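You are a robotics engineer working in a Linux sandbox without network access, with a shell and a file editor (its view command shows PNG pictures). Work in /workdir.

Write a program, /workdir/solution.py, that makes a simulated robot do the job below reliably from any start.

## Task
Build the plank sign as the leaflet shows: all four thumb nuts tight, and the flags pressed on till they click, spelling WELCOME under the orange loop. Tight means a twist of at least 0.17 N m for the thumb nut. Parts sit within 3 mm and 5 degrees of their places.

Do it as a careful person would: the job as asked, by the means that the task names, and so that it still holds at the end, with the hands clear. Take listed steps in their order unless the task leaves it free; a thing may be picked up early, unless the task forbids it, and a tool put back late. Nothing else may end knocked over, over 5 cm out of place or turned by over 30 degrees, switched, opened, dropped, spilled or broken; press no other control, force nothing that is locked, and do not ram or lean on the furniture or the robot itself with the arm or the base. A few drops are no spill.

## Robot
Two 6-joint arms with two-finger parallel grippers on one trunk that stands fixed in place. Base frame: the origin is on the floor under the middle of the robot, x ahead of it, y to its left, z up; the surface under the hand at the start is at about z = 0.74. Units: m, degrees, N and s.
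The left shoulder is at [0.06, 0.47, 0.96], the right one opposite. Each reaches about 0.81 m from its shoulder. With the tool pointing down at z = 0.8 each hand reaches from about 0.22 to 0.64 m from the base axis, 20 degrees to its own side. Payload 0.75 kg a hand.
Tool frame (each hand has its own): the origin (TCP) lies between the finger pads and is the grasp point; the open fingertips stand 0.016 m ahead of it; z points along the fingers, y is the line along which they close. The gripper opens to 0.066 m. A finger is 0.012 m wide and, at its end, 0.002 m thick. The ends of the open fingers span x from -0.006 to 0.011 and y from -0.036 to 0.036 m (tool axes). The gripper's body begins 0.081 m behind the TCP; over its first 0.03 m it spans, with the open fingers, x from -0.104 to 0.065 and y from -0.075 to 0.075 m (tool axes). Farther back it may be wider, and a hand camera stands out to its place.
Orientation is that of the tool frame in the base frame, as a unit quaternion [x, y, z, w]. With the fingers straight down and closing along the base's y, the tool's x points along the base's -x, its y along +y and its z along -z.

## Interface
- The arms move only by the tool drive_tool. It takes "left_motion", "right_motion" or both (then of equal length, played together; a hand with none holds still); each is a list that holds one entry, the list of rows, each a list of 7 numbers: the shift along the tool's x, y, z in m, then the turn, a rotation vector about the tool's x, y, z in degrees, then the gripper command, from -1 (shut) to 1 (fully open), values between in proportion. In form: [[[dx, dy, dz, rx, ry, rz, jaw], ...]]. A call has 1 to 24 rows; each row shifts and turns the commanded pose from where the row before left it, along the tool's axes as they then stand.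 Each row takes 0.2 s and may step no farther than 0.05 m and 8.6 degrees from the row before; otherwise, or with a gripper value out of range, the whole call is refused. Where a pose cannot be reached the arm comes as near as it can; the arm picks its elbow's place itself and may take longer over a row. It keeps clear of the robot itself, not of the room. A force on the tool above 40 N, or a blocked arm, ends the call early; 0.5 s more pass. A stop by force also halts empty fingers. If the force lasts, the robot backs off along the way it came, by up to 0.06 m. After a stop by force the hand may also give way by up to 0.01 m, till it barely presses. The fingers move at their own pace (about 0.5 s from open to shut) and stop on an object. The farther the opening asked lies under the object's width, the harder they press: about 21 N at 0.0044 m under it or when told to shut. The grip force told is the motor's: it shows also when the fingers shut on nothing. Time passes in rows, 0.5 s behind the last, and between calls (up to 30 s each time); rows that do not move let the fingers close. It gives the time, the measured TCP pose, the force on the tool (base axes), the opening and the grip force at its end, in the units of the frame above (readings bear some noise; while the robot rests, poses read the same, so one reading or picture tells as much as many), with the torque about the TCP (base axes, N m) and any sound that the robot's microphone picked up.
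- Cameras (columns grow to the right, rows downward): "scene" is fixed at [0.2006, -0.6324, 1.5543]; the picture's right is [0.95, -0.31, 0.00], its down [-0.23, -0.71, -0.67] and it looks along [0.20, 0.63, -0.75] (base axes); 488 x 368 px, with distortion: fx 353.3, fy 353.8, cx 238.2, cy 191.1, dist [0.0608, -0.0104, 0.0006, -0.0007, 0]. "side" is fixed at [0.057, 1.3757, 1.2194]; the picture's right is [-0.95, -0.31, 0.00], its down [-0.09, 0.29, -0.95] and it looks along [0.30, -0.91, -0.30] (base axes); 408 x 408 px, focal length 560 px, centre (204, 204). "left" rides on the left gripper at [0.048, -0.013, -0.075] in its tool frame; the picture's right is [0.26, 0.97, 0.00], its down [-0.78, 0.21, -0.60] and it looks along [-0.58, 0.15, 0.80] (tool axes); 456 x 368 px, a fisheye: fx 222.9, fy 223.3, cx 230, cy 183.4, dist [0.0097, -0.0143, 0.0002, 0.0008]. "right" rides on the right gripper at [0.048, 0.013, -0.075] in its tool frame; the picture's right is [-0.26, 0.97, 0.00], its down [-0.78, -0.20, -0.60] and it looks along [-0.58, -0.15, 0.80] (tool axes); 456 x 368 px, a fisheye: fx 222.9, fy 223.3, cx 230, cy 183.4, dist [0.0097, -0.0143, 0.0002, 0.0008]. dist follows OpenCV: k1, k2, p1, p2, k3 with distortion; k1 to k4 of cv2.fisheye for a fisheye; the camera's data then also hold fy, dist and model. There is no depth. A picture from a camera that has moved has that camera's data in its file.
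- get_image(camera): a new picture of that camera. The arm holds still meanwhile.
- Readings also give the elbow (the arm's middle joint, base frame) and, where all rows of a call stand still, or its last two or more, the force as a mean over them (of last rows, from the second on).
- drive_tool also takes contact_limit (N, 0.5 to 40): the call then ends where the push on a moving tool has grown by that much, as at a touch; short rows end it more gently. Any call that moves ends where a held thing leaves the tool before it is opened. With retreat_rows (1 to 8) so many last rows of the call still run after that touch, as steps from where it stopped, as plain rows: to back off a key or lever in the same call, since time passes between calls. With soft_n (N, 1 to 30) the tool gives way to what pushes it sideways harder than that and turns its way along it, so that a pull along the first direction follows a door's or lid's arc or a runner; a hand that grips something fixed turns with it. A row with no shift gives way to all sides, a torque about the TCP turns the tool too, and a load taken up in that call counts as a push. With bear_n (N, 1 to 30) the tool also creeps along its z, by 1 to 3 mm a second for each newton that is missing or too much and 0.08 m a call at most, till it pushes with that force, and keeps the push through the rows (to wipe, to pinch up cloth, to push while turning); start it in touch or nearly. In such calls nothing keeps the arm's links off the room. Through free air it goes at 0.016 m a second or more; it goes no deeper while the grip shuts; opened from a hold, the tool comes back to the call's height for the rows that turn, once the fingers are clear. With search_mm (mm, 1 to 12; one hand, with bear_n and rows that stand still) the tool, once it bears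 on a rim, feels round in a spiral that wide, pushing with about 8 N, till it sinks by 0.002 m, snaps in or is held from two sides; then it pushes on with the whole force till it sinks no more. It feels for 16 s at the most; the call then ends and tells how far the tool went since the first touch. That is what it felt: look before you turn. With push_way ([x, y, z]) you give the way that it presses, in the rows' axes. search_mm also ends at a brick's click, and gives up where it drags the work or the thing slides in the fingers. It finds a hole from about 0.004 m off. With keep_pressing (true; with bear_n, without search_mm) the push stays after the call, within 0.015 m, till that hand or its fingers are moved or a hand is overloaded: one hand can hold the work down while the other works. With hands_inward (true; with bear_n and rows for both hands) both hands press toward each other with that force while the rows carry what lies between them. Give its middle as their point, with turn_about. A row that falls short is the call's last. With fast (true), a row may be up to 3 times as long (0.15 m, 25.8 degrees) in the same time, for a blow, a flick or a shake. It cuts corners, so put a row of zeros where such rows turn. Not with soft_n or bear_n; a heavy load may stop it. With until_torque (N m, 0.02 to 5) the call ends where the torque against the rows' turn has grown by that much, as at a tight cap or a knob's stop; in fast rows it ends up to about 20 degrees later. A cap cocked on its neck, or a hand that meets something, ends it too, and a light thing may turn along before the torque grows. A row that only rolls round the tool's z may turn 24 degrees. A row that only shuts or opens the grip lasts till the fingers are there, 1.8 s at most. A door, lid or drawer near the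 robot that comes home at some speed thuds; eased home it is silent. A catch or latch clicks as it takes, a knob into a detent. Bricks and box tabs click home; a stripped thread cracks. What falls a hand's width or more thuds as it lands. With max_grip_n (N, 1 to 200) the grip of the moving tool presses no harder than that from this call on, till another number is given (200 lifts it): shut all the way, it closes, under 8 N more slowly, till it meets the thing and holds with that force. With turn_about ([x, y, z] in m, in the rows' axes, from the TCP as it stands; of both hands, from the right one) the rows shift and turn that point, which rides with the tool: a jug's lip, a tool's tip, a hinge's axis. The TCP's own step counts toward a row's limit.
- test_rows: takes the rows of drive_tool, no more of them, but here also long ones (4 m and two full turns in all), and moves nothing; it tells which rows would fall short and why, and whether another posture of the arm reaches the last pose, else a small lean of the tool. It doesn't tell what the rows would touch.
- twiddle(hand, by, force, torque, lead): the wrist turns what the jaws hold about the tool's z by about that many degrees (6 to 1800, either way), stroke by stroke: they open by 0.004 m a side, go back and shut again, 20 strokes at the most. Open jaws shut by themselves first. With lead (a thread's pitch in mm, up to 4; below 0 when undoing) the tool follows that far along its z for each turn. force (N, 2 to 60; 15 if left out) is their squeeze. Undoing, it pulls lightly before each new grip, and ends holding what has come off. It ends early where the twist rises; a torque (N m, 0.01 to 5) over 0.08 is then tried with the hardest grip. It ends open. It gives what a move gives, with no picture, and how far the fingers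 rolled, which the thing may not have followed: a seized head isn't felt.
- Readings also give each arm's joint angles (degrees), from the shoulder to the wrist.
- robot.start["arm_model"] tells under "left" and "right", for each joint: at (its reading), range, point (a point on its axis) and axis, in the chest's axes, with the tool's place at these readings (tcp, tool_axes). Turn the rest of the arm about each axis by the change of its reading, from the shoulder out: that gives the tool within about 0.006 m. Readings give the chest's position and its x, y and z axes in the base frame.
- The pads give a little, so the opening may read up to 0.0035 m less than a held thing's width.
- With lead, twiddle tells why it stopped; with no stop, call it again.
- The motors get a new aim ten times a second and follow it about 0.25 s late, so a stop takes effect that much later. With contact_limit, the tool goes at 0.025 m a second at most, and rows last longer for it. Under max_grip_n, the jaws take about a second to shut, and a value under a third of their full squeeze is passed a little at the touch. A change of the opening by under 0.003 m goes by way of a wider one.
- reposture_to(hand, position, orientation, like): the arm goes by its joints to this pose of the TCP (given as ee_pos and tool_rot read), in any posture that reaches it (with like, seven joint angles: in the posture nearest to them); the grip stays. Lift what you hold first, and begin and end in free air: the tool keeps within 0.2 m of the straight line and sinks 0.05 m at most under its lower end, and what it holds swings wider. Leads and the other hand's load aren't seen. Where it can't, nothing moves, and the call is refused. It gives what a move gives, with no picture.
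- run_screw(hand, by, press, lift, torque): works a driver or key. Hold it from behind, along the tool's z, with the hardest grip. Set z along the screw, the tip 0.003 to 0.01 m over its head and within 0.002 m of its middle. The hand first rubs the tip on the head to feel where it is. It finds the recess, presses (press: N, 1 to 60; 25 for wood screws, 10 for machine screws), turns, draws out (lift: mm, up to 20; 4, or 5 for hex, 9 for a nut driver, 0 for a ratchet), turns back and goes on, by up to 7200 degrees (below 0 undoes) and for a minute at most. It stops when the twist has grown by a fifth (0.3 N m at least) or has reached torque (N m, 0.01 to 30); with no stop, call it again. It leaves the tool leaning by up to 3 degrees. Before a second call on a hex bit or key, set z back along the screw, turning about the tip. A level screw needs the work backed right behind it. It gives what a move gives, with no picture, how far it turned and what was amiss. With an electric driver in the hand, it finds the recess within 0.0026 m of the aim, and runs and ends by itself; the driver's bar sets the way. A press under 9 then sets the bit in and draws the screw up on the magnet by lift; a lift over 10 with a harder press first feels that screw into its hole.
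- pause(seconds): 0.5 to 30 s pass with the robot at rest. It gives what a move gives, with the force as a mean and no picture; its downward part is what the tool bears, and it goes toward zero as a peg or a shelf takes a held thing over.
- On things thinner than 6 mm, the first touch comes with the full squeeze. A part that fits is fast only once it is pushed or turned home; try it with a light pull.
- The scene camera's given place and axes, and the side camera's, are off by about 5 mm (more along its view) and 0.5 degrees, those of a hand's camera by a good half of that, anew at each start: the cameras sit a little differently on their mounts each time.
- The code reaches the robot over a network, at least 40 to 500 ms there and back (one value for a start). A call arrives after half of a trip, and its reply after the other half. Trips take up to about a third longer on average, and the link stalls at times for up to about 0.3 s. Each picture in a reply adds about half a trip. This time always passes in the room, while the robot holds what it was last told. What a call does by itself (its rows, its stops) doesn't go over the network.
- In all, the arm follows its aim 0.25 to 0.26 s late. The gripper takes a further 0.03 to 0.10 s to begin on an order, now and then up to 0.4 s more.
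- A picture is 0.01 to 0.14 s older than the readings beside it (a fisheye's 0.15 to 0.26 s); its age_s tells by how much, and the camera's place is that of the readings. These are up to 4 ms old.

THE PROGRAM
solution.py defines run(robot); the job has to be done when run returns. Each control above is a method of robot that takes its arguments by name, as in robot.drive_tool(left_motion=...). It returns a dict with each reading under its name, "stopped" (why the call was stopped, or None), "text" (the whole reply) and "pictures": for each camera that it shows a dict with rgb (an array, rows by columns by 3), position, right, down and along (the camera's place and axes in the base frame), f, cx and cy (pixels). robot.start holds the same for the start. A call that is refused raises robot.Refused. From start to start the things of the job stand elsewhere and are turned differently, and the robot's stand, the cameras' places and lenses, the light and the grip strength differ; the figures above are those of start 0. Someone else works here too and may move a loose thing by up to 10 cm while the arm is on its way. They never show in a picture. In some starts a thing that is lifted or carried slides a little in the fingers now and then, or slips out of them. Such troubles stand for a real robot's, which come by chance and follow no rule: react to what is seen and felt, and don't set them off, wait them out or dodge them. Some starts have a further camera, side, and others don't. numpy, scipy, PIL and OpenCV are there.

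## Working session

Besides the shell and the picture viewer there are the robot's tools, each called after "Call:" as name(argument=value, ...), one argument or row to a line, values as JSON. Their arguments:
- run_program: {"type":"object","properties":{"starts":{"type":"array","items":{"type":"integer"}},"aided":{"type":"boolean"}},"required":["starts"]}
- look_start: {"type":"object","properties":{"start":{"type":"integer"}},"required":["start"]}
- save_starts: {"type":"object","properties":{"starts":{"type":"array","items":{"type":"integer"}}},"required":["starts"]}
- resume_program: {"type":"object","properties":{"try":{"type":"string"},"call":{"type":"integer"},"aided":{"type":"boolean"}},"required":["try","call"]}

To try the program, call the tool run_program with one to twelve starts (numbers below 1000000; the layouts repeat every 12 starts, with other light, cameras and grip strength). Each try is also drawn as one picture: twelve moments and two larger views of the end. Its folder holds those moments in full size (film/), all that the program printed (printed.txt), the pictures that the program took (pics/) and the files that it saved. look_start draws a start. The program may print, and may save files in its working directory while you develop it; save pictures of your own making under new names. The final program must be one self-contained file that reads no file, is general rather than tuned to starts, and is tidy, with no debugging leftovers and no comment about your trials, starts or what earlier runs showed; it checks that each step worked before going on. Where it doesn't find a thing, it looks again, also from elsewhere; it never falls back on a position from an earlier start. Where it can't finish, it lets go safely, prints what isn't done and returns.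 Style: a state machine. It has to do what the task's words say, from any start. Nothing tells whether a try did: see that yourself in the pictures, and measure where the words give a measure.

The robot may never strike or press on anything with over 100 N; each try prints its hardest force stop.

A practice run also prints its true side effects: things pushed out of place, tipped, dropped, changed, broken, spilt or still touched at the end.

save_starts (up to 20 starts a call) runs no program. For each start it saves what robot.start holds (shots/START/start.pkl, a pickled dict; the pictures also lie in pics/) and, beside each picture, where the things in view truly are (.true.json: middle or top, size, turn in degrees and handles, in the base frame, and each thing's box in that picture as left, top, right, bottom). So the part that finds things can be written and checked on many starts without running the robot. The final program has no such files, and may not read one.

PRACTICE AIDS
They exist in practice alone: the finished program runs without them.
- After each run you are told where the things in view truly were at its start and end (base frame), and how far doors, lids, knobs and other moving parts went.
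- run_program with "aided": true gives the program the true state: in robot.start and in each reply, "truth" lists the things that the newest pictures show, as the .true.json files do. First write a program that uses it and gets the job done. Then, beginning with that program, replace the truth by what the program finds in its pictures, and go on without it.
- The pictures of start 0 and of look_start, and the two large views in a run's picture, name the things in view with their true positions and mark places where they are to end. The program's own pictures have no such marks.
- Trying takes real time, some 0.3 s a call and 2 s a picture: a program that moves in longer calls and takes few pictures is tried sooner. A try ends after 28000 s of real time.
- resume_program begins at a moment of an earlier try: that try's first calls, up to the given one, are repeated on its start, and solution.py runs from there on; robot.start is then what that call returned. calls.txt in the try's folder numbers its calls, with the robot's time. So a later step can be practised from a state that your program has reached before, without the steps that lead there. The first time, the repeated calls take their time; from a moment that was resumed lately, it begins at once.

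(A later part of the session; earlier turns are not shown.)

```bash
cd /workdir; for r in runs/018_*; do grep '^S\|>' $r/out.txt | cut -c1-250|head -20; done
```

```text
S 0 5 from [-1.2 -1.9 24.4] [-1.2 -1.3 29.5] to [-2.2  0.8  9.6] [-2.3  1.8 14.7] [[0.763, 0.775]] 4.1 0.76 0.98 [-0.53 -0.27 -0.78]
S 1 5 from [-0.9 -0.1 25.9] [-0.9 -0.6 30.9] to [-0.5  0.7 12.6] [-0.5  2.  12.9] [[0.764, 0.775]] 1.9 0.8 0.98 [ 0.13 -0.31 -2.25]
S 2 4 from [-1.3 -0.3 28.2] [-1.3 -1.8 23.4] to [-1.   1.8 13.7] [-1.   3.  15.5] [[0.767, 0.775]] 2.1 0.82 0.97 [ 0.97 -0.32 -1.73]
S 0 5 from [ 0.9 -0.  25.7] [ 0.8 -3.6 29.9] to [0.5 0.9 3.1] [-0.3  1.5 25.3] [[0.755, 0.786]] 1.8 0.81 0.99 [ 0.98 -0.42  0.91]
S 1 5 from [-1.2 -0.9 24. ] [-1.3  0.7 30.9] to [-0.6  1.1 11.7] [-0.6  3.1 12.6] [[0.764, 0.773]] 1.9 0.82 0.97 [ 0.63 -0.41 -0.51]
S 2 4 from [-1.4 -1.7 27.9] [-1.4  1.4 26.1] to [ 2.5  1.4 23.3] [2.1 0.9 7.8] [[0.76, 0.784]] 2.5 0.86 0.98 [ 0.57 -0.64 -2.89]
S 0 5 from [-0.3 -1.1 23.8] [-0.4  1.9 31.6] to [-0.5  1.   6. ] [-0.6  3.8 14.2] [[0.758, 0.773]] 2.6 0.87 0.98 [-0.01 -0.76 -3.39]
S 1 5 from [-1.6 -0.5 23.7] [-1.7  1.4 30.5] to [0.3 1.  7.5] [ 0.2  2.3 11.6] [[0.761, 0.771]] 3.0 0.87 0.97 [ 0.75 -0.82 -4.72]
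S 2 4 from [-0.6 -1.5 27.5] [-0.6 -0.7 25.7] to [0.6 1.2 2.4] [-0.3 -0.1 25.3] [[0.754, 0.786]] 3.7 0.76 0.98 [ 0.66 -0.88 -0.08]
S 0 5 from [-2.1 -1.4 26.9] [-2.1 -0.9 30.6] to [-0.2  0.7  8.1] [-0.3  2.9 17.5] [[0.761, 0.777]] 1.7 0.82 0.98 [ 0.42 -1.    0.32]
S 1 5 from [-1.5 -1.8 24.2] [-1.6  0.1 31.1] to [-0.2  1.4  2.3] [-1.1 -0.6 25.3] [[0.754, 0.786]] 4.2 0.86 0.97 [ 0.89 -1.02  3.6 ]
S 2 2 from [ 0.2 -0.9 24.4] [ 0.2 -0.4 25.2] to [-1.8 -2.8 24.2] [-1.9  0.7 26.7] [[0.776, 0.785]] 17.3 0.88 0.97 [-0.18 -1.78  4.21]
S 0 3 from [-1.7 -1.9 24.1] [-1.9  2.7 33.3] to [-2.2 -6.2 23. ] [-2.2 -4.5 24.8] [[0.776, 0.784]] 13.5 0.92 0.96 [ 0.99 -0.92 -1.11]
S 1 3 from [ 0.  -2.2 22.8] [-0.  -2.  28.9] to [-1.9 -5.3 22.9] [-1.9 -6.1 23.7] [[0.776, 0.785]] 14.9 0.9 0.97 [ 1.32 -1.59 -1.6 ]
S 2 4 from [ 1.2  1.3 24.9] [ 1.2  0.4 23.7] to [-0.5  1.  14.1] [-0.5  1.4 13.4] [[0.766, 0.776]] 3.1 0.9 1.0 [ 0.92 -1.61 -1.63]
S 0 5 from [-0.2 -1.4 24.7] [-0.3 -1.1 31.8] to [-0.3  1.2  7.7] [-0.5  2.7 18.4] [[0.76, 0.779]] 2.0 0.89 0.99 [ 0.66 -1.67 -1.32]
S 1 5 from [-0.9 -2.3 25.8] [-1.  -2.2 32.6] to [-0.7  1.1 13.9] [-0.8  2.5 14. ] [[0.765, 0.775]] 2.5 0.94 0.99 [-0.17 -1.82 -2.36]
S 2 4 from [-1.3 -1.6 24.2] [-1.3 -0.6 25. ] to [-0.8  1.8 12.9] [-0.8  3.9 14.5] [[0.765, 0.774]] 1.4 0.9 0.99 [-0.89 -1.89 -2.04]
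S 0 5 from [ 0.6 -0.9 23.3] [ 0.5 -1.3 31.3] to [-0.8  1.   1.2] [-1.8 -0.8 24.6] [[0.754, 0.785]] 2.6 0.81 0.98 [ 0.92 -1.86  0.56]
S 1 5 from [-1.5 -1.2 26.6] [-1.6 -0.7 33.2] to [-0.4  1.  14.3] [-0.4  3.3 17.9] [[0.767, 0.777]] 1.6 0.94 1.0 [-0.37 -1.84 -0.41]
S 2 4 from [ 0.2 -0.6 23.3] [ 0.2  0.1 25.2] to [-0.9  0.7  9.7] [-0.9  4.  14.4] [[0.762, 0.773]] 2.4 0.83 0.98 [-1.58 -1.97  0.22]
S 0 3 from [-1.4 -1.1 25.8] [-1.5 -0.4 32.3] to [-0.3 -1.4 23. ] [-0.3 -2.1 24.8] [[0.776, 0.785]] 12.9 0.92 0.99 [ 0.59 -2.01 -1.04]
S 1 5 from [ 0.8 -0.6 23.2] [ 0.7  0.1 33.2] to [-0.5  1.2 13.7] [-0.5  2.2 15.4] [[0.767, 0.775]] 1.9 0.92 0.99 [ 0.25 -2.39 -2.54]
S 2 2 from [-0.5 -0.5 26.1] [-0.5  0.1 28.6] to [ 0.3 -3.2 23.1] [ 0.3 -2.  25.1] [[0.776, 0.784]] 12.9 0.92 0.96 [ 0.55 -2.84 -1.92]
```

```bash
cd /workdir && ls && cat build.sh && wc -l src/*.py && cat src/kin.py src/shapes.py
```

```text
__pycache__
build.sh
cal1.py
cal2.py
cal3.py
cal4.py
cal5.py
dev.py
fing.py
geo1.py
geo2.py
geo3.py
geo4.py
geo5.py
j1.py
j2.py
lay.py
mont.py
pics
rect.py
runs
shots
solution.py
src
start0
t1.py
t2.py
t3.py
v
w1.py
#!/bin/bash
cd /workdir; files=""; for f in "$@"; do files="$files src/$f.py"; done
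awk 'FNR==1 && NR>1 {print ""; print ""} {print}' src/kin.py src/shapes.py src/cam.py src/fit.py src/arm.py $files > solution.py
python3 -m py_compile solution.py
  184 src/arm.py
   85 src/cam.py
   35 src/e1.py
   32 src/e2.py
   24 src/e3.py
   26 src/e_base.py
  280 src/fit.py
   84 src/kin.py
   50 src/shapes.py
   20 src/x1.py
   49 src/x10.py
   23 src/x2.py
   29 src/x3.py
    8 src/x4.py
   84 src/x5.py
   78 src/x5b.py
   33 src/x6.py
   39 src/x7.py
   41 src/x8.py
   90 src/x9.py
   93 src/x_base.py
 1387 total
import numpy as np
from scipy.spatial.transform import Rotation as Rot

UP = np.array([0.0, 0.0, 1.0])


def unit(v):
    return np.asarray(v, float) / (np.linalg.norm(v) + 1e-12)


def rotation(vector):
    return Rot.from_rotvec(vector).as_matrix()


def rotvec(matrix):
    return Rot.from_matrix(matrix).as_rotvec()


def pose(R=None, p=(0, 0, 0)):
    T = np.eye(4)
    T[:3, 3] = p
    if R is not None:
        T[:3, :3] = R
    return T


def inv(T):
    return pose(T[:3, :3].T, -T[:3, :3].T @ T[:3, 3])


def apply(T, points):
    return np.asarray(points, float) @ T[:3, :3].T + T[:3, 3]


def flat(x, y, z, yaw=0.0):
    return pose(rotation(UP * np.radians(yaw)), (x, y, z))


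def wrapped(angle):
    return (angle + np.pi) % (2 * np.pi) - np.pi


def heading(T):
    """The turn of a frame about the vertical, taken from its y axis."""
    return np.arctan2(-T[0, 1], T[1, 1])


def down(p, yaw=0.0, pitch=0.0, roll=0.0):
    R = Rot.from_euler('ZYX', [yaw, -pitch, roll], degrees=True).as_matrix()
    return pose(R @ np.diag([-1.0, 1.0, -1.0]), p)


class Chain:
    """Forward and inverse kinematics of one arm, from the robot's own model."""

    def __init__(self, model, chest):
        used = [i for i, (low, high) in enumerate(model['range']) if high > low]
        self.used = used
        self.at = np.radians(np.array(model['at'])[used])
        self.range = np.radians(np.array(model['range'])[used])
        self.point = np.array(model['point'])[used] + chest
        self.axis = np.array([unit(model['axis'][i]) for i in used])
        self.home = pose(Rot.from_matrix(np.array(model['tool_axes']).T).as_matrix(), np.array(model['tcp']) + chest)

    def forward(self, q):
        T, points, axes = np.eye(4), [], []
        for R, point, axis in zip(rotation(self.axis * (q - self.at)[:, None]), self.point, self.axis):
            points.append(apply(T, point))
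            axes.append(T[:3, :3] @ axis)
            T = T @ pose(R, point - R @ point)
        T = T @ self.home
        axes = np.array(axes)
        return T, np.vstack([np.cross(axes, T[:3, 3] - np.array(points)).T, axes.T])

    def inverse(self, T, q):
        q = q.copy()
        for _ in range(40):
            now, J = self.forward(q)
            e = np.r_[T[:3, 3] - now[:3, 3], rotvec(T[:3, :3] @ now[:3, :3].T)]
            if np.abs(e).max() < 1e-6:
                return q
            step = np.linalg.solve(J.T @ J + 1e-6 * np.eye(6), J.T @ e)
            q += step * min(1.0, 0.4 / np.abs(step).max())
        return None
MM = 0.001
DEG = np.pi / 180
TABLE = 0.740
END, ROW, PEG_PITCH = 144 * MM, 42 * MM, 36.6 * MM
HOLE, POST = 3.5 * MM, 3.0 * MM
STUD_HEIGHT, DOWEL_HEIGHT, PEG_HEIGHT = 22 * MM, 13 * MM, 7.5 * MM


def box(length, width):
    return np.array([[-1, -1], [1, -1], [1, 1], [-1, 1]]) * [length / 2, width / 2] * MM


def ring(radius, count):
    turn = np.arange(count) * 2 * np.pi / count
    return radius * np.c_[np.cos(turn), np.sin(turn)]


class Shape:
    """A convex prism whose top face is z = 0, with holes in it and posts (x, y, height, tip radius) on it."""

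    def __init__(self, outline, height, holes=(), posts=(), hole_radius=HOLE):
        self.outline, self.height = np.array(outline, float), height
        self.holes, self.posts, self.hole_radius = holes, posts, hole_radius
        self.sides = np.roll(self.outline, -1, 0) - self.outline
        self.lengths = np.linalg.norm(self.sides, axis=1)
        self.normals = np.c_[self.sides[:, 1], -self.sides[:, 0]] / self.lengths[:, None]
        self.offsets = (self.normals * self.outline).sum(1)
        self.radius = np.linalg.norm(self.outline, axis=1).max()

    def distance(self, points):
        return (np.asarray(points)[..., :2] @ self.normals.T - self.offsets).max(-1)

    def hides(self, eye, points, margin):
        normals = np.vstack([np.c_[self.normals, np.zeros(len(self.normals))], UP, -UP])
        room = np.r_[self.offsets + margin, -0.7 * MM, self.height] - normals @ eye
        rate = (points - eye) @ normals.T
        t = room / np.where(np.abs(rate) < 1e-12, 1e-12, rate)
        return np.where(rate < 0, t, 0).max(1) < np.where(rate >= 0, t, 1).min(1).clip(max=1)


STUDS = [(x, y) for x in (-END, END) for y in (-ROW, ROW)]
PLANK_HOLES = [(-END, 0), (END, 0)]
BOARD = Shape(box(310, 120), 14 * MM, posts=[(x, y, STUD_HEIGHT, 2.5 * MM) for x, y in STUDS]
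              + [(x, 0, DOWEL_HEIGHT, 2 * MM) for x in (-END, END)])
PLANK = Shape(box(314, 41), 8 * MM, PLANK_HOLES)
ARROW = Shape(np.array([[-157, -20.5], [157, -20.5], [174, 0], [157, 20.5], [-157, 20.5]]) * MM, 8 * MM, PLANK_HOLES,
              [(k * PEG_PITCH, 0, PEG_HEIGHT, 1.5 * MM) for k in range(-3, 4)])
STRAP = Shape(box(120, 20), 5 * MM, [(-ROW, 0), (0, 0), (ROW, 0)])
NUT = Shape(ring(12.4 * MM, 16), 13 * MM, [(0, 0)], hole_radius=3.2 * MM)
FLAG = Shape(np.array([[-16, 23], [-16, -11], [0, -23], [16, -11], [16, 23]]) * MM, 12 * MM)
```

```bash
cd /workdir && cat src/cam.py src/fit.py
```

```text
import cv2

LENS_FIELD = 1.02
FINGER_HULLS = [np.array(hull) * MM for hull in (
    [(9.5, 0, 15), (-2, 0, 15), (9.5, 2, 15), (-2, 2, 15), (20.5, 5.6, -40), (20, 23.5, -40), (-20, 6.7, -57),
     (-20, 25, -57)],
    [(x, y, z) for y in (6, 27) for x, z in ((19, -38), (26, -44), (27.5, -52), (21, -62), (21, -70), (-22, -70),
                                             (-22, -55))])]


class View:
    """One picture with its lens; points are given in the camera's own frame."""

    def __init__(self, picture, arm=None):
        axes = np.array([picture['right'], picture['down'], picture['along']], float).T
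        self.T = pose(Rot.from_matrix(axes).as_matrix(), picture['position'])
        self.f = np.array([picture['f'], picture.get('fy', picture['f'])])
        self.c = np.array([picture['cx'], picture['cy']])
        self.dist = np.array(picture.get('dist', np.zeros(5)), float)
        self.fisheye = picture.get('model') == 'fisheye'
        self.rgb = np.asarray(picture['rgb'], np.float32)
        self.arm, self.tool, self.mount = arm, self.T, np.eye(4)
        self.clear = np.zeros(self.rgb.shape[:2], np.float32)
        self.clear[3:-3, 3:-3] = 1
        self.reckoned, self.lever = self.T, np.eye(6)
        self.spread = np.array([0.02 * MM] * 3 + [0.01 * DEG] * 3)
        if arm is not None:
            self.joints, self.width = arm.exact_joints(self.T @ inv(arm.nominal_mount), arm.joints), arm.width
            self.reckon()
            self.mask_fingers(arm.width)
        self.correct(np.zeros(6))
        level = np.sqrt(self.rgb + 10)
        rough = np.linalg.norm(level - cv2.blur(level, (5, 5)), axis=2)
        self.grain = 0.03 + 0.7 * float(np.median(rough[self.clear > 0]))

    def reckon(self):
        self.mount = self.arm.mount
        self.reckoned, self.lever = self.arm.forward(self.joints)
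        self.correct(np.zeros(6))

    def correct(self, twist):
        self.tool = shifted(self.reckoned, twist)
        self.T = self.tool @ self.mount

    def mask_fingers(self, width):
        rows, columns = np.indices(self.clear.shape)
        self.clear[np.hypot(columns - self.c[0], rows - self.c[1]) > LENS_FIELD * self.f[0]] = 0
        for side in (-1, 1):
            for hull in FINGER_HULLS:
                corners = apply(inv(self.mount), (hull + [0, width / 2, 0]) * [1, side, 1])
                share = np.linspace(0, 1, 7)[:, None, None, None]
                lines = self.project((corners[:, None] * share + corners * (1 - share)).reshape(-1, 3))
                outline = cv2.convexHull(np.round(lines).astype(np.int32))
                cv2.fillConvexPoly(self.clear, outline, 0)
                cv2.polylines(self.clear, [outline], True, 0, 9)

    def project(self, X):
        r = np.hypot(X[..., 0], X[..., 1]) + 1e-12
        k = self.dist
        if self.fisheye:
            t = np.arctan2(r, X[..., 2])
            q = t * t
            s = t * (1 + q * (k[0] + q * (k[1] + q * (k[2] + q * k[3])))) / r
        else:
            s = 1 / np.maximum(X[..., 2], 1e-3)
            q = np.minimum((r * s) ** 2, 3.0)
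            s = s * (1 + q * (k[0] + q * k[1]))
        return self.c + self.f * X[..., :2] * s[..., None]

    def rays(self, pixels):
        m = (np.asarray(pixels, float) - self.c) / self.f
        d = np.linalg.norm(m, axis=-1) + 1e-12
        k, t = self.dist, d.copy()
        for _ in range(8):
            q = t * t
            t = d / (1 + q * (k[0] + q * (k[1] + (q * (k[2] + q * k[3]) if self.fisheye else 0))))
        t = t if self.fisheye else np.arctan(t)
        return np.concatenate([m * (np.sin(t) / d)[..., None], np.cos(t)[..., None]], -1)


def sample(image, pixels, how=cv2.INTER_LINEAR):
    pixels = np.asarray(pixels, np.float32)
    grid = pixels.reshape(-1, pixels.shape[-2], 2) if pixels.ndim > 2 else pixels[:, None]
    out = cv2.remap(image, grid, None, how, borderMode=cv2.BORDER_CONSTANT)
    return out.reshape(pixels.shape[:-1] + image.shape[2:])
OUTLINE, FOOT, CREASE, IN_HOLE, ON_POST = range(5)


def shifted(T, twist):
    return pose(rotation(twist[3:]) @ T[:3, :3], T[:3, 3] + twist[:3])


def difference(T, base):
    return np.r_[T[:3, 3] - base[:3, 3], rotvec(T[:3, :3] @ base[:3, :3].T)]


def tint(rgb):
    """Colour apart from brightness: red against green, and blue against green."""
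    level = np.log(np.maximum(rgb, 0) + 10)
    return np.stack([level[..., 0] - level[..., 1], level[..., 2] - level[..., 1]], -1)


def lift(xy, z=0.0):
    xy = np.asarray(xy, float)
    return np.concatenate([xy, np.broadcast_to(z, xy.shape[:-1])[..., None]], -1)


def edge_points(shape, eye, focal, holes=True):
    """Points on the edges that are seen from the eye: place, tangent, a point just inside, kind, blur in pixels."""
    rows = []

    def add(P, tangent, inward, kind, doubt=0.0):
        rows.append(np.c_[P, np.broadcast_to(tangent, P.shape), P + 0.2 * MM * inward, np.full(len(P), kind),
                          np.broadcast_to(doubt, len(P))])

    def pixels(P, step, tangent):
        ray = P - eye
        across = np.cross(ray, tangent)
        return focal * np.abs(across @ step) / np.linalg.norm(across, axis=1) / np.linalg.norm(ray, axis=1)

    for a, side, length, normal in zip(shape.outline, shape.sides, shape.lengths, lift(shape.normals)):
        count = max(1, int(length / (3 * MM)))
        P = lift(a + side * ((np.arange(count) + 0.5) / count)[:, None])
        tangent = lift(side / length)
        if (eye - P[0]) @ normal < 0:
            add(P, tangent, -normal, OUTLINE)
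            continue
        wall = pixels(P, UP * shape.height, tangent)
        wide = wall > 3.5
        add(P[wide], tangent, -normal, CREASE)
        add(P[wide] - UP * shape.height, tangent, UP, FOOT, 0.3)
        add(P[~wide] - UP * shape.height * 0.6, tangent, -normal, OUTLINE, wall[~wide] * 0.6)
    around = lift(ring(1.0, 12))
    for centre in shape.holes if holes else ():
        add(lift(centre) + around * shape.hole_radius, np.cross(UP, around), around, IN_HOLE)
    for x, y, height, tip in shape.posts:
        away = unit([x - eye[0], y - eye[1], 0])
        heights = np.arange(1 * MM, height - 1.9 * MM, 1.5 * MM)
        if np.hypot(x - eye[0], y - eye[1]) > 0.2 * (eye[2] - height):
            for side in (np.cross(UP, away), np.cross(away, UP)):
                add(lift(np.tile([x, y], (len(heights), 1)), heights) + side * POST, UP, -side, ON_POST)
        far, near = around[around @ away > 0.3], around[around @ away < -0.3]
        add([x, y, height] + far * tip, np.cross(UP, far), -far, ON_POST, 0.3)
        add([x, y, 0] + near * POST, np.cross(UP, near), -near, ON_POST, 0.3)
    rows = np.vstack(rows)
    return rows[:, :3], rows[:, 3:6], rows[:, 6:9], rows[:, 9].astype(int), rows[:, 10]


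def find_edges(view, X, tangents, inner, reach, masked=True):
    """Looks across each expected edge; gives its strongest steps with the colours on both sides."""
    at = view.project(X)
    along = view.project(X + 0.2 * MM * tangents) - at
    spacing = np.linalg.norm(along, axis=1) * 15
    along /= np.linalg.norm(along, axis=1)[:, None] + 1e-12
    normal = np.c_[along[:, 1], -along[:, 0]]
    normal *= np.where(((view.project(inner) - at) * normal).sum(1) > 0, -1, 1)[:, None]
    steps = np.arange(-reach - 2.5, reach + 2.6, 0.5)
    line = at[:, None] + steps[:, None] * normal[:, None]
    colour = sum(sample(view.rgb, line + k * along[:, None], cv2.INTER_CUBIC) for k in (-1.2, 0, 1.2)) / 3
    clear = (sample(view.clear, line)[:, 5:-5] > 0.99) | (not masked)
    level = np.sqrt(np.maximum(colour, 0) + 10)
    narrow = level[:, 7:-3] - level[:, 3:-7]
    strength = np.linalg.norm(narrow, axis=2)
    soft = np.minimum(np.linalg.norm(level[:, 10:] - level[:, 7:-3], axis=2),
                      np.linalg.norm(level[:, 3:-7] - level[:, :-10], axis=2))
    peak = np.zeros_like(clear)
    peak[:, 1:-1] = (strength[:, 1:-1] > strength[:, :-2]) & (strength[:, 1:-1] >= strength[:, 2:])
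    sharp = np.maximum(strength - 0.8 * soft, 0) * (peak & clear)
    best = np.argsort(-sharp, 1)[:, :4].clip(1, strength.shape[1] - 2)
    row = np.arange(len(X))[:, None]
    a, b, c = (strength[row, best + k] for k in (-1, 0, 1))
    offset = steps[5:-5][best] + 0.25 * np.clip((a - c) / (a - 2 * b + c - 1e-9), -2, 2)
    return dict(at=at, normal=normal, offset=offset, strength=sharp[row, best], spacing=spacing,
                inside=colour[row, best + 1], outside=colour[row, best + 9])


class Edges:
    """The edges of one thing in one picture."""

    def __init__(self, view, thing, others, reach):
        self.view, self.thing, self.count = view, thing, 0
        frame = inv(view.T) @ thing.seen_in(view)
        eye = inv(frame)[:3, 3]
        if eye[2] < 0.01:
            return
        P, tangent, inner, kind, doubt = edge_points(thing.shape, eye, view.f[0], not thing.mounted)
        X = apply(frame, P)
        keep = (X[:, 2] > 0.02) & (sample(view.clear, view.project(X)) > 0.99)
        for other in others:
            if other is not thing and keep.any() and not (other.name == 'hand' and other.parent is view.arm):
                into = inv(other.seen_in(view)) @ view.T
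                keep &= ~other.shape.hides(into[:3, 3], apply(into, X), 1.5 * MM)
        self.count = int(keep.sum())
        if not self.count:
            return
        self.P, self.kind, self.doubt = P[keep], kind[keep], doubt[keep]
        found = find_edges(view, X[keep], tangent[keep] @ frame[:3, :3].T, apply(frame, inner[keep]), reach)
        self.normal = found['normal']
        self.place = (found['at'] * self.normal).sum(1)[:, None] + found['offset']
        self.share = np.where(self.kind < IN_HOLE, np.minimum(1, found['spacing'] / 4), 0.7)
        self.merit = self.judge(found, frame)
        self.noise = view.grain / (found['strength'] + 1e-3)

    def judge(self, found, frame):
        view, thing = self.view, self.thing
        inside, outside = tint(found['inside']), tint(found['outside'])
        merit = np.minimum(found['strength'] / (3 * view.grain), 1) ** 2 * np.sqrt(found['strength'])
        face = view.project(apply(frame, self.P[self.kind <= CREASE] * [0.8, 0.6, 0]))
        face = face[sample(view.clear, face) > 0.99] if len(face) else face
        brighter = found['inside'].sum(2) > found['outside'].sum(2)
        if thing.shape is BOARD:
            greyer = (inside - outside) @ [-0.6, 0.8]
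            gates = [1, 1.05 - brighter, 0.05 + brighter, 1, np.clip(0.3 + greyer * 6, 0.05, 1)]
            return merit * np.choose(self.kind[:, None], gates)
        if len(face) > 3:
            own = np.median(tint(sample(view.rgb, face)), axis=0)
            spread = 0.12 + 0.3 * np.linalg.norm(own)
            like_in, like_out = (np.exp(-0.5 * ((side - own) ** 2).sum(2) / spread ** 2) for side in (inside, outside))
            outline = 0.03 + like_in * (1.05 - like_out)
            gates = [outline, outline, 0.03 + 0.5 * like_in * like_out, like_in * brighter, like_out * brighter]
            merit = merit * np.choose(self.kind[:, None], gates)
        return merit

    def equations(self, slack):
        """Weighted distances to the best edges, and how they change with a shift and a turn about the origin."""
        view = self.view
        world = apply(self.thing.seen_in(view), self.P)
        X = apply(inv(view.T), world)
        at = (view.project(X) * self.normal).sum(1)
        slope = np.stack([(view.project(X + 1e-5 * axis) * self.normal).sum(1) - at for axis in view.T[:3, :3]], 1) / 1e-5
        miss = at[:, None] - self.place
        variance = 0.16 + self.doubt[:, None] ** 2 + np.minimum(self.noise, 3) ** 2
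        near = 1 / (1 + miss ** 2 / (slack ** 2 + 2 * variance))
        vote = self.merit * near ** 2
        row, best = np.arange(len(at)), vote.argmax(1)
        trust = vote[row, best] / (vote.sum(1) + 0.02) * near[row, best] ** 2
        self.miss = miss[row, best]
        self.hit = (np.abs(self.miss) < 1.2 + self.doubt) & (self.merit[row, best] > 0.08)
        weight = np.sqrt(self.share * trust / (variance[row, best] + 0.1 * slack ** 2))
        return self.miss * weight, slope * weight[:, None], world


def adjust(views, things, reaches, others=(), shared=None):
    """Moves the things, and a little the cameras, till the modelled edges lie on those in the pictures.

    shared maps an arm to the spread of the unknowns that all of its pictures have in common (see View.lever).
    """
    shared = shared or {}
    slots, size = {}, 0
    for key, width in [(t, 6) for t in things] + [(v, 6) for v in views] + [(a, len(s)) for a, s in shared.items()]:
        slots[key] = slice(size, size + width)
        size += width
    common = {arm: np.zeros(len(spread)) for arm, spread in shared.items()}
    own = {view: np.zeros(6) for view in views}
    for view in views:
        view.correct(np.zeros(6))
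    for reach in reaches:
        groups = [Edges(view, thing, list(things) + list(others), reach) for view in views for thing in things]
        groups = [group for group in groups if group.count]
        for slack in np.geomspace(0.7 * reach, max(0.2 * reach, 0.5), 4):
            H, g = np.zeros((size, size)), np.zeros(size)

            def add(where, J, r):
                H[np.ix_(where, where)] += J.T @ J
                g[where] += J.T @ r

            index = np.arange(size)
            for thing in things:
                add(index[slots[thing]], *thing.expectation())
            for view in views:
                add(index[slots[view]], np.diag(1 / view.spread), own[view] / view.spread)
            for arm, spread in shared.items():
                add(index[slots[arm]], np.diag(1 / spread), common[arm] / spread)
            for group in groups:
                r, slope, world = group.equations(slack)
                view, thing, blocks = group.view, group.thing, []
                while thing in slots:
                    frame = thing.base_in(view)[:3, :3]
                    arm = world - thing.seen_in(view)[:3, 3]
                    blocks.append((thing, np.c_[slope @ frame, np.cross(arm, slope) @ frame]))
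                    thing = thing.parent
                if view.arm is None or thing is not view.arm:
                    J = -np.c_[slope, np.cross(world - view.tool[:3, 3], slope)]
                    blocks += [(view, J)] + ([(view.arm, J @ view.lever)] if view.arm in shared else [])
                add(np.concatenate([index[slots[key]] for key, _ in blocks]), np.hstack([J for _, J in blocks]), r)
            step = -np.linalg.solve(H, g)
            for thing in things:
                thing.local = shifted(thing.local, step[slots[thing]])
            for arm in shared:
                common[arm] += step[slots[arm]]
            for view in views:
                own[view] += step[slots[view]]
                view.correct(own[view] + (view.lever @ common[view.arm] if view.arm in shared else 0))
    covariance = np.linalg.inv(H)
    for thing in things:
        mine = [group for group in groups if group.thing is thing]
        thing.support = sum(group.share.sum() for group in mine)
        thing.match = sum((group.share * group.hit).sum() for group in mine) / max(thing.support, 1e-6)
        thing.error = np.sqrt(np.diag(covariance)[slots[thing]])
    for view in views:
        view.groups = [group for group in groups if group.view is view]
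        view.error = np.sqrt(np.diag(covariance)[slots[view]])
    return common


class Thing:
    """A part of the sign. Its pose is kept in the frame of its parent: the table (None), the board or a hand."""

    def __init__(self, name, shape, local=None):
        self.name, self.shape = name, shape
        self.parent, self.mounted = None, False
        self.local = self.expected = local
        self.spread = np.array([20 * MM, 20 * MM, 0.3 * MM, 0.1 * DEG, 0.1 * DEG, 20 * DEG])
        self.support = self.match = 0.0

    def base_in(self, view):
        return np.eye(4) if self.parent is None else self.parent.seen_in(view)

    def seen_in(self, view):
        return self.base_in(view) @ self.local

    @property
    def T(self):
        return self.seen_in(None)

    def expect(self, local, *spread):
        self.local, self.expected = local.copy(), local.copy()
        self.spread = np.array(spread) * [MM, MM, MM, DEG, DEG, DEG]

    def expectation(self):
        return np.diag(1 / self.spread), difference(self.local, self.expected) / self.spread


FINGER_EDGES = np.array([[(9.34, 2.67, 15), (16.33, 15.58, -18)], [(8, 0, 16.12), (-2.5, 0, 15.16)],
                         [(-0.5, 0, 15), (-11.74, 3.02, -17)]]) * MM


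def mount_shift(views):
    """How far a hand's camera sits from its given place, from the outlines of the open fingers in its pictures."""
    share = np.linspace(0.15, 0.85, 10)[:, None, None]
    ends = FINGER_EDGES + [0, views[0].width / 2, 0]
    points = (ends[:, 0] * (1 - share) + ends[:, 1] * share).reshape(-1, 3)
    tangents = np.tile([unit(b - a) for a, b in ends], (len(share), 1))
    inner = points + 0.005 * ([3 * MM, 4 * MM + views[0].width / 2, 0] - points)
    points, tangents, inner = (np.vstack([a, a * [1, -1, 1]]) for a in (points, tangents, inner))
    mount, shift = views[0].arm.nominal_mount, np.zeros(3)
    for reach in (22, 14, 8, 4, 3):
        frame = inv(pose(None, shift) @ mount)
        X, slopes, misses = apply(frame, points), [], []
        for view in views:
            found = find_edges(view, X, tangents @ frame[:3, :3].T, apply(frame, inner), reach, masked=False)
            dark = found['inside'].sum(2)
            merit = found['strength'] * (found['inside'].max(2) < 80) * (found['outside'].sum(2) > 2 * dark)
            row, best = np.arange(len(X)), merit.argmax(1)
            slope = np.stack([((view.project(X - 1e-5 * axis) - found['at']) * found['normal']).sum(1) / 1e-5
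                              for axis in frame[:3, :3].T], 1)
            good = merit[row, best] > 1
            slopes.append(slope[good])
            misses.append(found['offset'][row, best][good])
        slope, miss, step = np.vstack(slopes), np.concatenate(misses), np.zeros(3)
        for slack in np.geomspace(reach, 0.5, 6):
            weighted = slope / (1 + ((miss - slope @ step) / slack) ** 2)[:, None] ** 2
            step = np.linalg.solve(weighted.T @ slope + np.eye(3) * 1e5, weighted.T @ miss)
        shift += step
    return shift
```

```bash
cd /workdir && cat src/arm.py
```

```text
FRICTION = np.radians([0.07, 0.78, 0.33, 0.06, 0.1, 0.04])
LOOSE = np.array([1.5 * MM] * 3 + [0.5 * DEG] * 3)
WRIST, OPENING, TIP = 0.2, 66 * MM, 16 * MM
REACH = 0.575
FLIP = down((0, 0, 0))
HAND_BODIES = [(Shape(box(34, 76), 0.040), 0.004, -0.024), (Shape(box(56, 124), 0.056), 0.0, -0.080),
               (Shape(box(190, 150), 0.080), -0.03, -0.155)]


class Trouble(Exception):
    """A step did not go as it should."""


class Arm:
    """One arm. Poses are those that the tool truly has, as far as the calibration knows."""

    def __init__(self, robot, side):
        self.robot, self.side = robot, side
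        self.outward = 1 if side == 'left' else -1
        self.chain = Chain(robot.start['arm_model'][side], np.array(robot.start['chest position']))
        self.shoulder = self.chain.point[1]
        self.nominal_mount = inv(self.chain.home) @ View(robot.start['pictures'][side]).T
        self.mount = self.nominal_mount.copy()
        self.errors = np.zeros(12)
        self.jaw, self.held, self.parent = 1.0, None, None
        self.bodies = [Thing('hand', shape, pose(FLIP[:3, :3], (x, 0, z))) for shape, x, z in HAND_BODIES]
        for body in self.bodies:
            body.parent = self
        self.read(robot.start)
        self.resume()

    def read(self, reply):
        self.reply = reply
        self.reading = pose(Rot.from_quat(reply[self.side + '_tool_rot']).as_matrix(), reply[self.side + '_ee_pos'])
        rough = np.radians(np.array(reply[self.side + '_joint angles'])[self.chain.used])
        self.joints = self.exact_joints(self.reading, rough)
        self.width = reply[self.side + '_width']
        self.force = np.array(reply[self.side + '_contact_force'])

    def exact_joints(self, reading, rough):
        joints = self.chain.inverse(reading, rough)
        return rough if joints is None or np.abs(joints - rough).max() > 3 * DEG else joints

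    def resume(self, lead=0.0):
        """Takes the present place as the beginning of the next move."""
        self.goal, self.lead = self.joints.copy(), lead + np.zeros(6)
        self.aim = self.chain.forward(self.goal + self.lead)[0]

    def forward(self, joints):
        """The true pose at these joint readings, and how it changes with the twelve calibration errors."""
        T, J = self.chain.forward(joints + self.errors[:6])
        lever = np.c_[J, np.eye(6)[:, :3], np.r_[T[:3, :3], np.zeros((3, 3))]]
        T[:3, 3] += lever[:3, 6:] @ self.errors[6:]
        return T, lever

    def inverse(self, T, seed):
        flange = pose(T[:3, :3], T[:3, 3] - self.errors[6:9] - T[:3, :3] @ self.errors[9:])
        joints = self.chain.inverse(flange, seed + self.errors[:6])
        return None if joints is None else joints - self.errors[:6]

    @property
    def tool(self):
        return self.forward(self.joints)[0]

    @property
    def target(self):
        return self.forward(self.goal)[0]

    def seen_in(self, view):
        return view.tool if view is not None and view.arm is self else self.tool

    def stretch(self, T):
        return np.linalg.norm(T[:3, 3] - WRIST * T[:3, 2] - self.shoulder)

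    def posture(self, T):
        """Joint readings for a pose with the hand about upright, or None where the arm does not get there."""
        if not 0.24 < self.stretch(T) < REACH + 0.008:
            return None
        out = T[:3, 3] - WRIST * T[:3, 2] - self.shoulder
        seed = self.chain.at.copy()
        home = self.chain.home[:3, 3] - self.shoulder
        swing = np.arctan2(out[1], out[0]) - np.arctan2(home[1], home[0])
        seed[0] += swing * self.chain.axis[0, 2]
        seed[5] += wrapped(heading(T) - heading(self.chain.home) - swing) * np.sign(self.chain.axis[5, 2])
        joints = self.inverse(T, seed)
        if joints is None:
            return None
        joints[5] = wrapped(joints[5])
        room = np.minimum(joints - self.chain.range[:, 0], self.chain.range[:, 1] - joints)
        return joints if room.min() > 4 * DEG and joints[4] > 12 * DEG else None

    def line(self, T, step=0.03, start=None):
        """Joint readings along the straight way to a pose."""
        start = self.goal if start is None else start
        end = self.posture(T)
        if end is None:
            raise Trouble(f'the {self.side} hand does not reach {T[:3, 3].round(3)}')
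        begin = self.forward(start)[0]
        middle = self.forward((start + end) / 2)[0]
        turn = sum(np.linalg.norm(difference(middle, other)[3:]) for other in (begin, T))
        count = int(max(np.linalg.norm(T[:3, 3] - begin[:3, 3]) / step, turn / (6.5 * DEG))) + 1
        path = []
        for share in np.arange(1, count + 1) / count:
            between = start + share * (end - start)
            wanted = pose(self.forward(between)[0][:3, :3], begin[:3, 3] + share * (T[:3, 3] - begin[:3, 3]))
            joints = self.inverse(wanted, between) if self.stretch(wanted) < REACH + 0.012 else None
            path.append(between if joints is None else joints)
        return path

    def rows_to(self, joints, lead):
        aim = self.chain.forward(joints + lead)[0]
        step = inv(self.aim) @ aim
        turn = rotvec(step[:3, :3])
        parts = int(max(np.linalg.norm(step[:3, 3]) / 0.049, np.linalg.norm(turn) / (8.5 * DEG))) + 1
        self.goal, self.lead, self.aim = joints, lead, aim
        return [[*map(float, rotation(-turn * k / parts) @ step[:3, 3] / parts), *map(float, np.degrees(turn) / parts),
                 self.jaw] for k in range(parts)]

    def still(self, count):
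        return [[0.0] * 6 + [self.jaw]] * count

    def follow(self, path, **options):
        """Drives through joint readings; each joint's aim leads it by what its friction holds back."""
        rows = []
        for joints in path:
            rows += self.rows_to(joints, np.clip(self.lead + 8 * (joints - self.goal), -FRICTION, FRICTION))
        rows += self.still(2)
        return all(self.drive(rows[first:first + 24], **options) for first in range(0, len(rows), 24))

    def drive(self, rows, **options):
        """Sends rows; tells whether they all ran."""
        reply = self.robot.drive_tool(**{self.side + '_motion': [rows]}, **options)
        self.read(reply)
        if reply['stopped'] or 'out of reach' in reply['text']:
            self.resume()
            return False
        return True

    def move(self, T, step=0.03, **options):
        return self.follow(self.line(T, step), **options)

    def shift(self, by, step=0.03, **options):
        return self.move(pose(None, by) @ self.target, step, **options)

    def nudge(self, twist, leeway):
        """A small correction from where the tool stands, by the joints that give it with the least turning."""
        self.resume(self.lead)
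        before, J = self.joints, self.forward(self.joints)[1][:, :6] / leeway[:, None]
        change = np.zeros(6)
        for _ in range(3):
            cost = np.where(change * self.lead < 0, 4.0, 1.0) / (0.6 * DEG) ** 2
            change = np.linalg.solve(J.T @ J + np.diag(cost), J.T @ (twist / leeway))
        moving = np.abs(change) > 0.025 * DEG
        limit = np.where(moving, np.sign(change) * FRICTION, self.lead)
        done = self.drive(self.rows_to(before + change, self.lead + 0.85 * (limit - self.lead)) + self.still(1))
        if done:
            stuck = moving & ((self.joints - before) * np.sign(change) < 0.4 * np.abs(change))
            self.resume(np.where(stuck, 0.7 * limit, limit))
        return done

    def creep(self, T, leeway, tries=8):
        """Takes out what the arm's weight and friction leave of the way to a pose."""
        for n in range(tries):
            miss = difference(T, self.tool)
            if (np.abs(miss) < leeway * (1 + 0.15 * n)).all() or not self.nudge(miss, leeway):
                break
        self.resume(self.lead)
        return n

    def settle(self, T, leeway=LOOSE):
        """Goes to a pose and takes out what the arm's weight and friction leave of the way."""
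        if not self.move(T):
            return False
        self.creep(T, leeway)
        return True

    def grip(self, width, **options):
        self.jaw = float(np.clip(2 * width / OPENING - 1, -1, 1))
        return self.drive(self.still(1), **options)

    def picture(self):
        view = View(self.robot.get_image(camera=self.side)['pictures'][self.side], self)
        self.joints = view.joints
        return view
```

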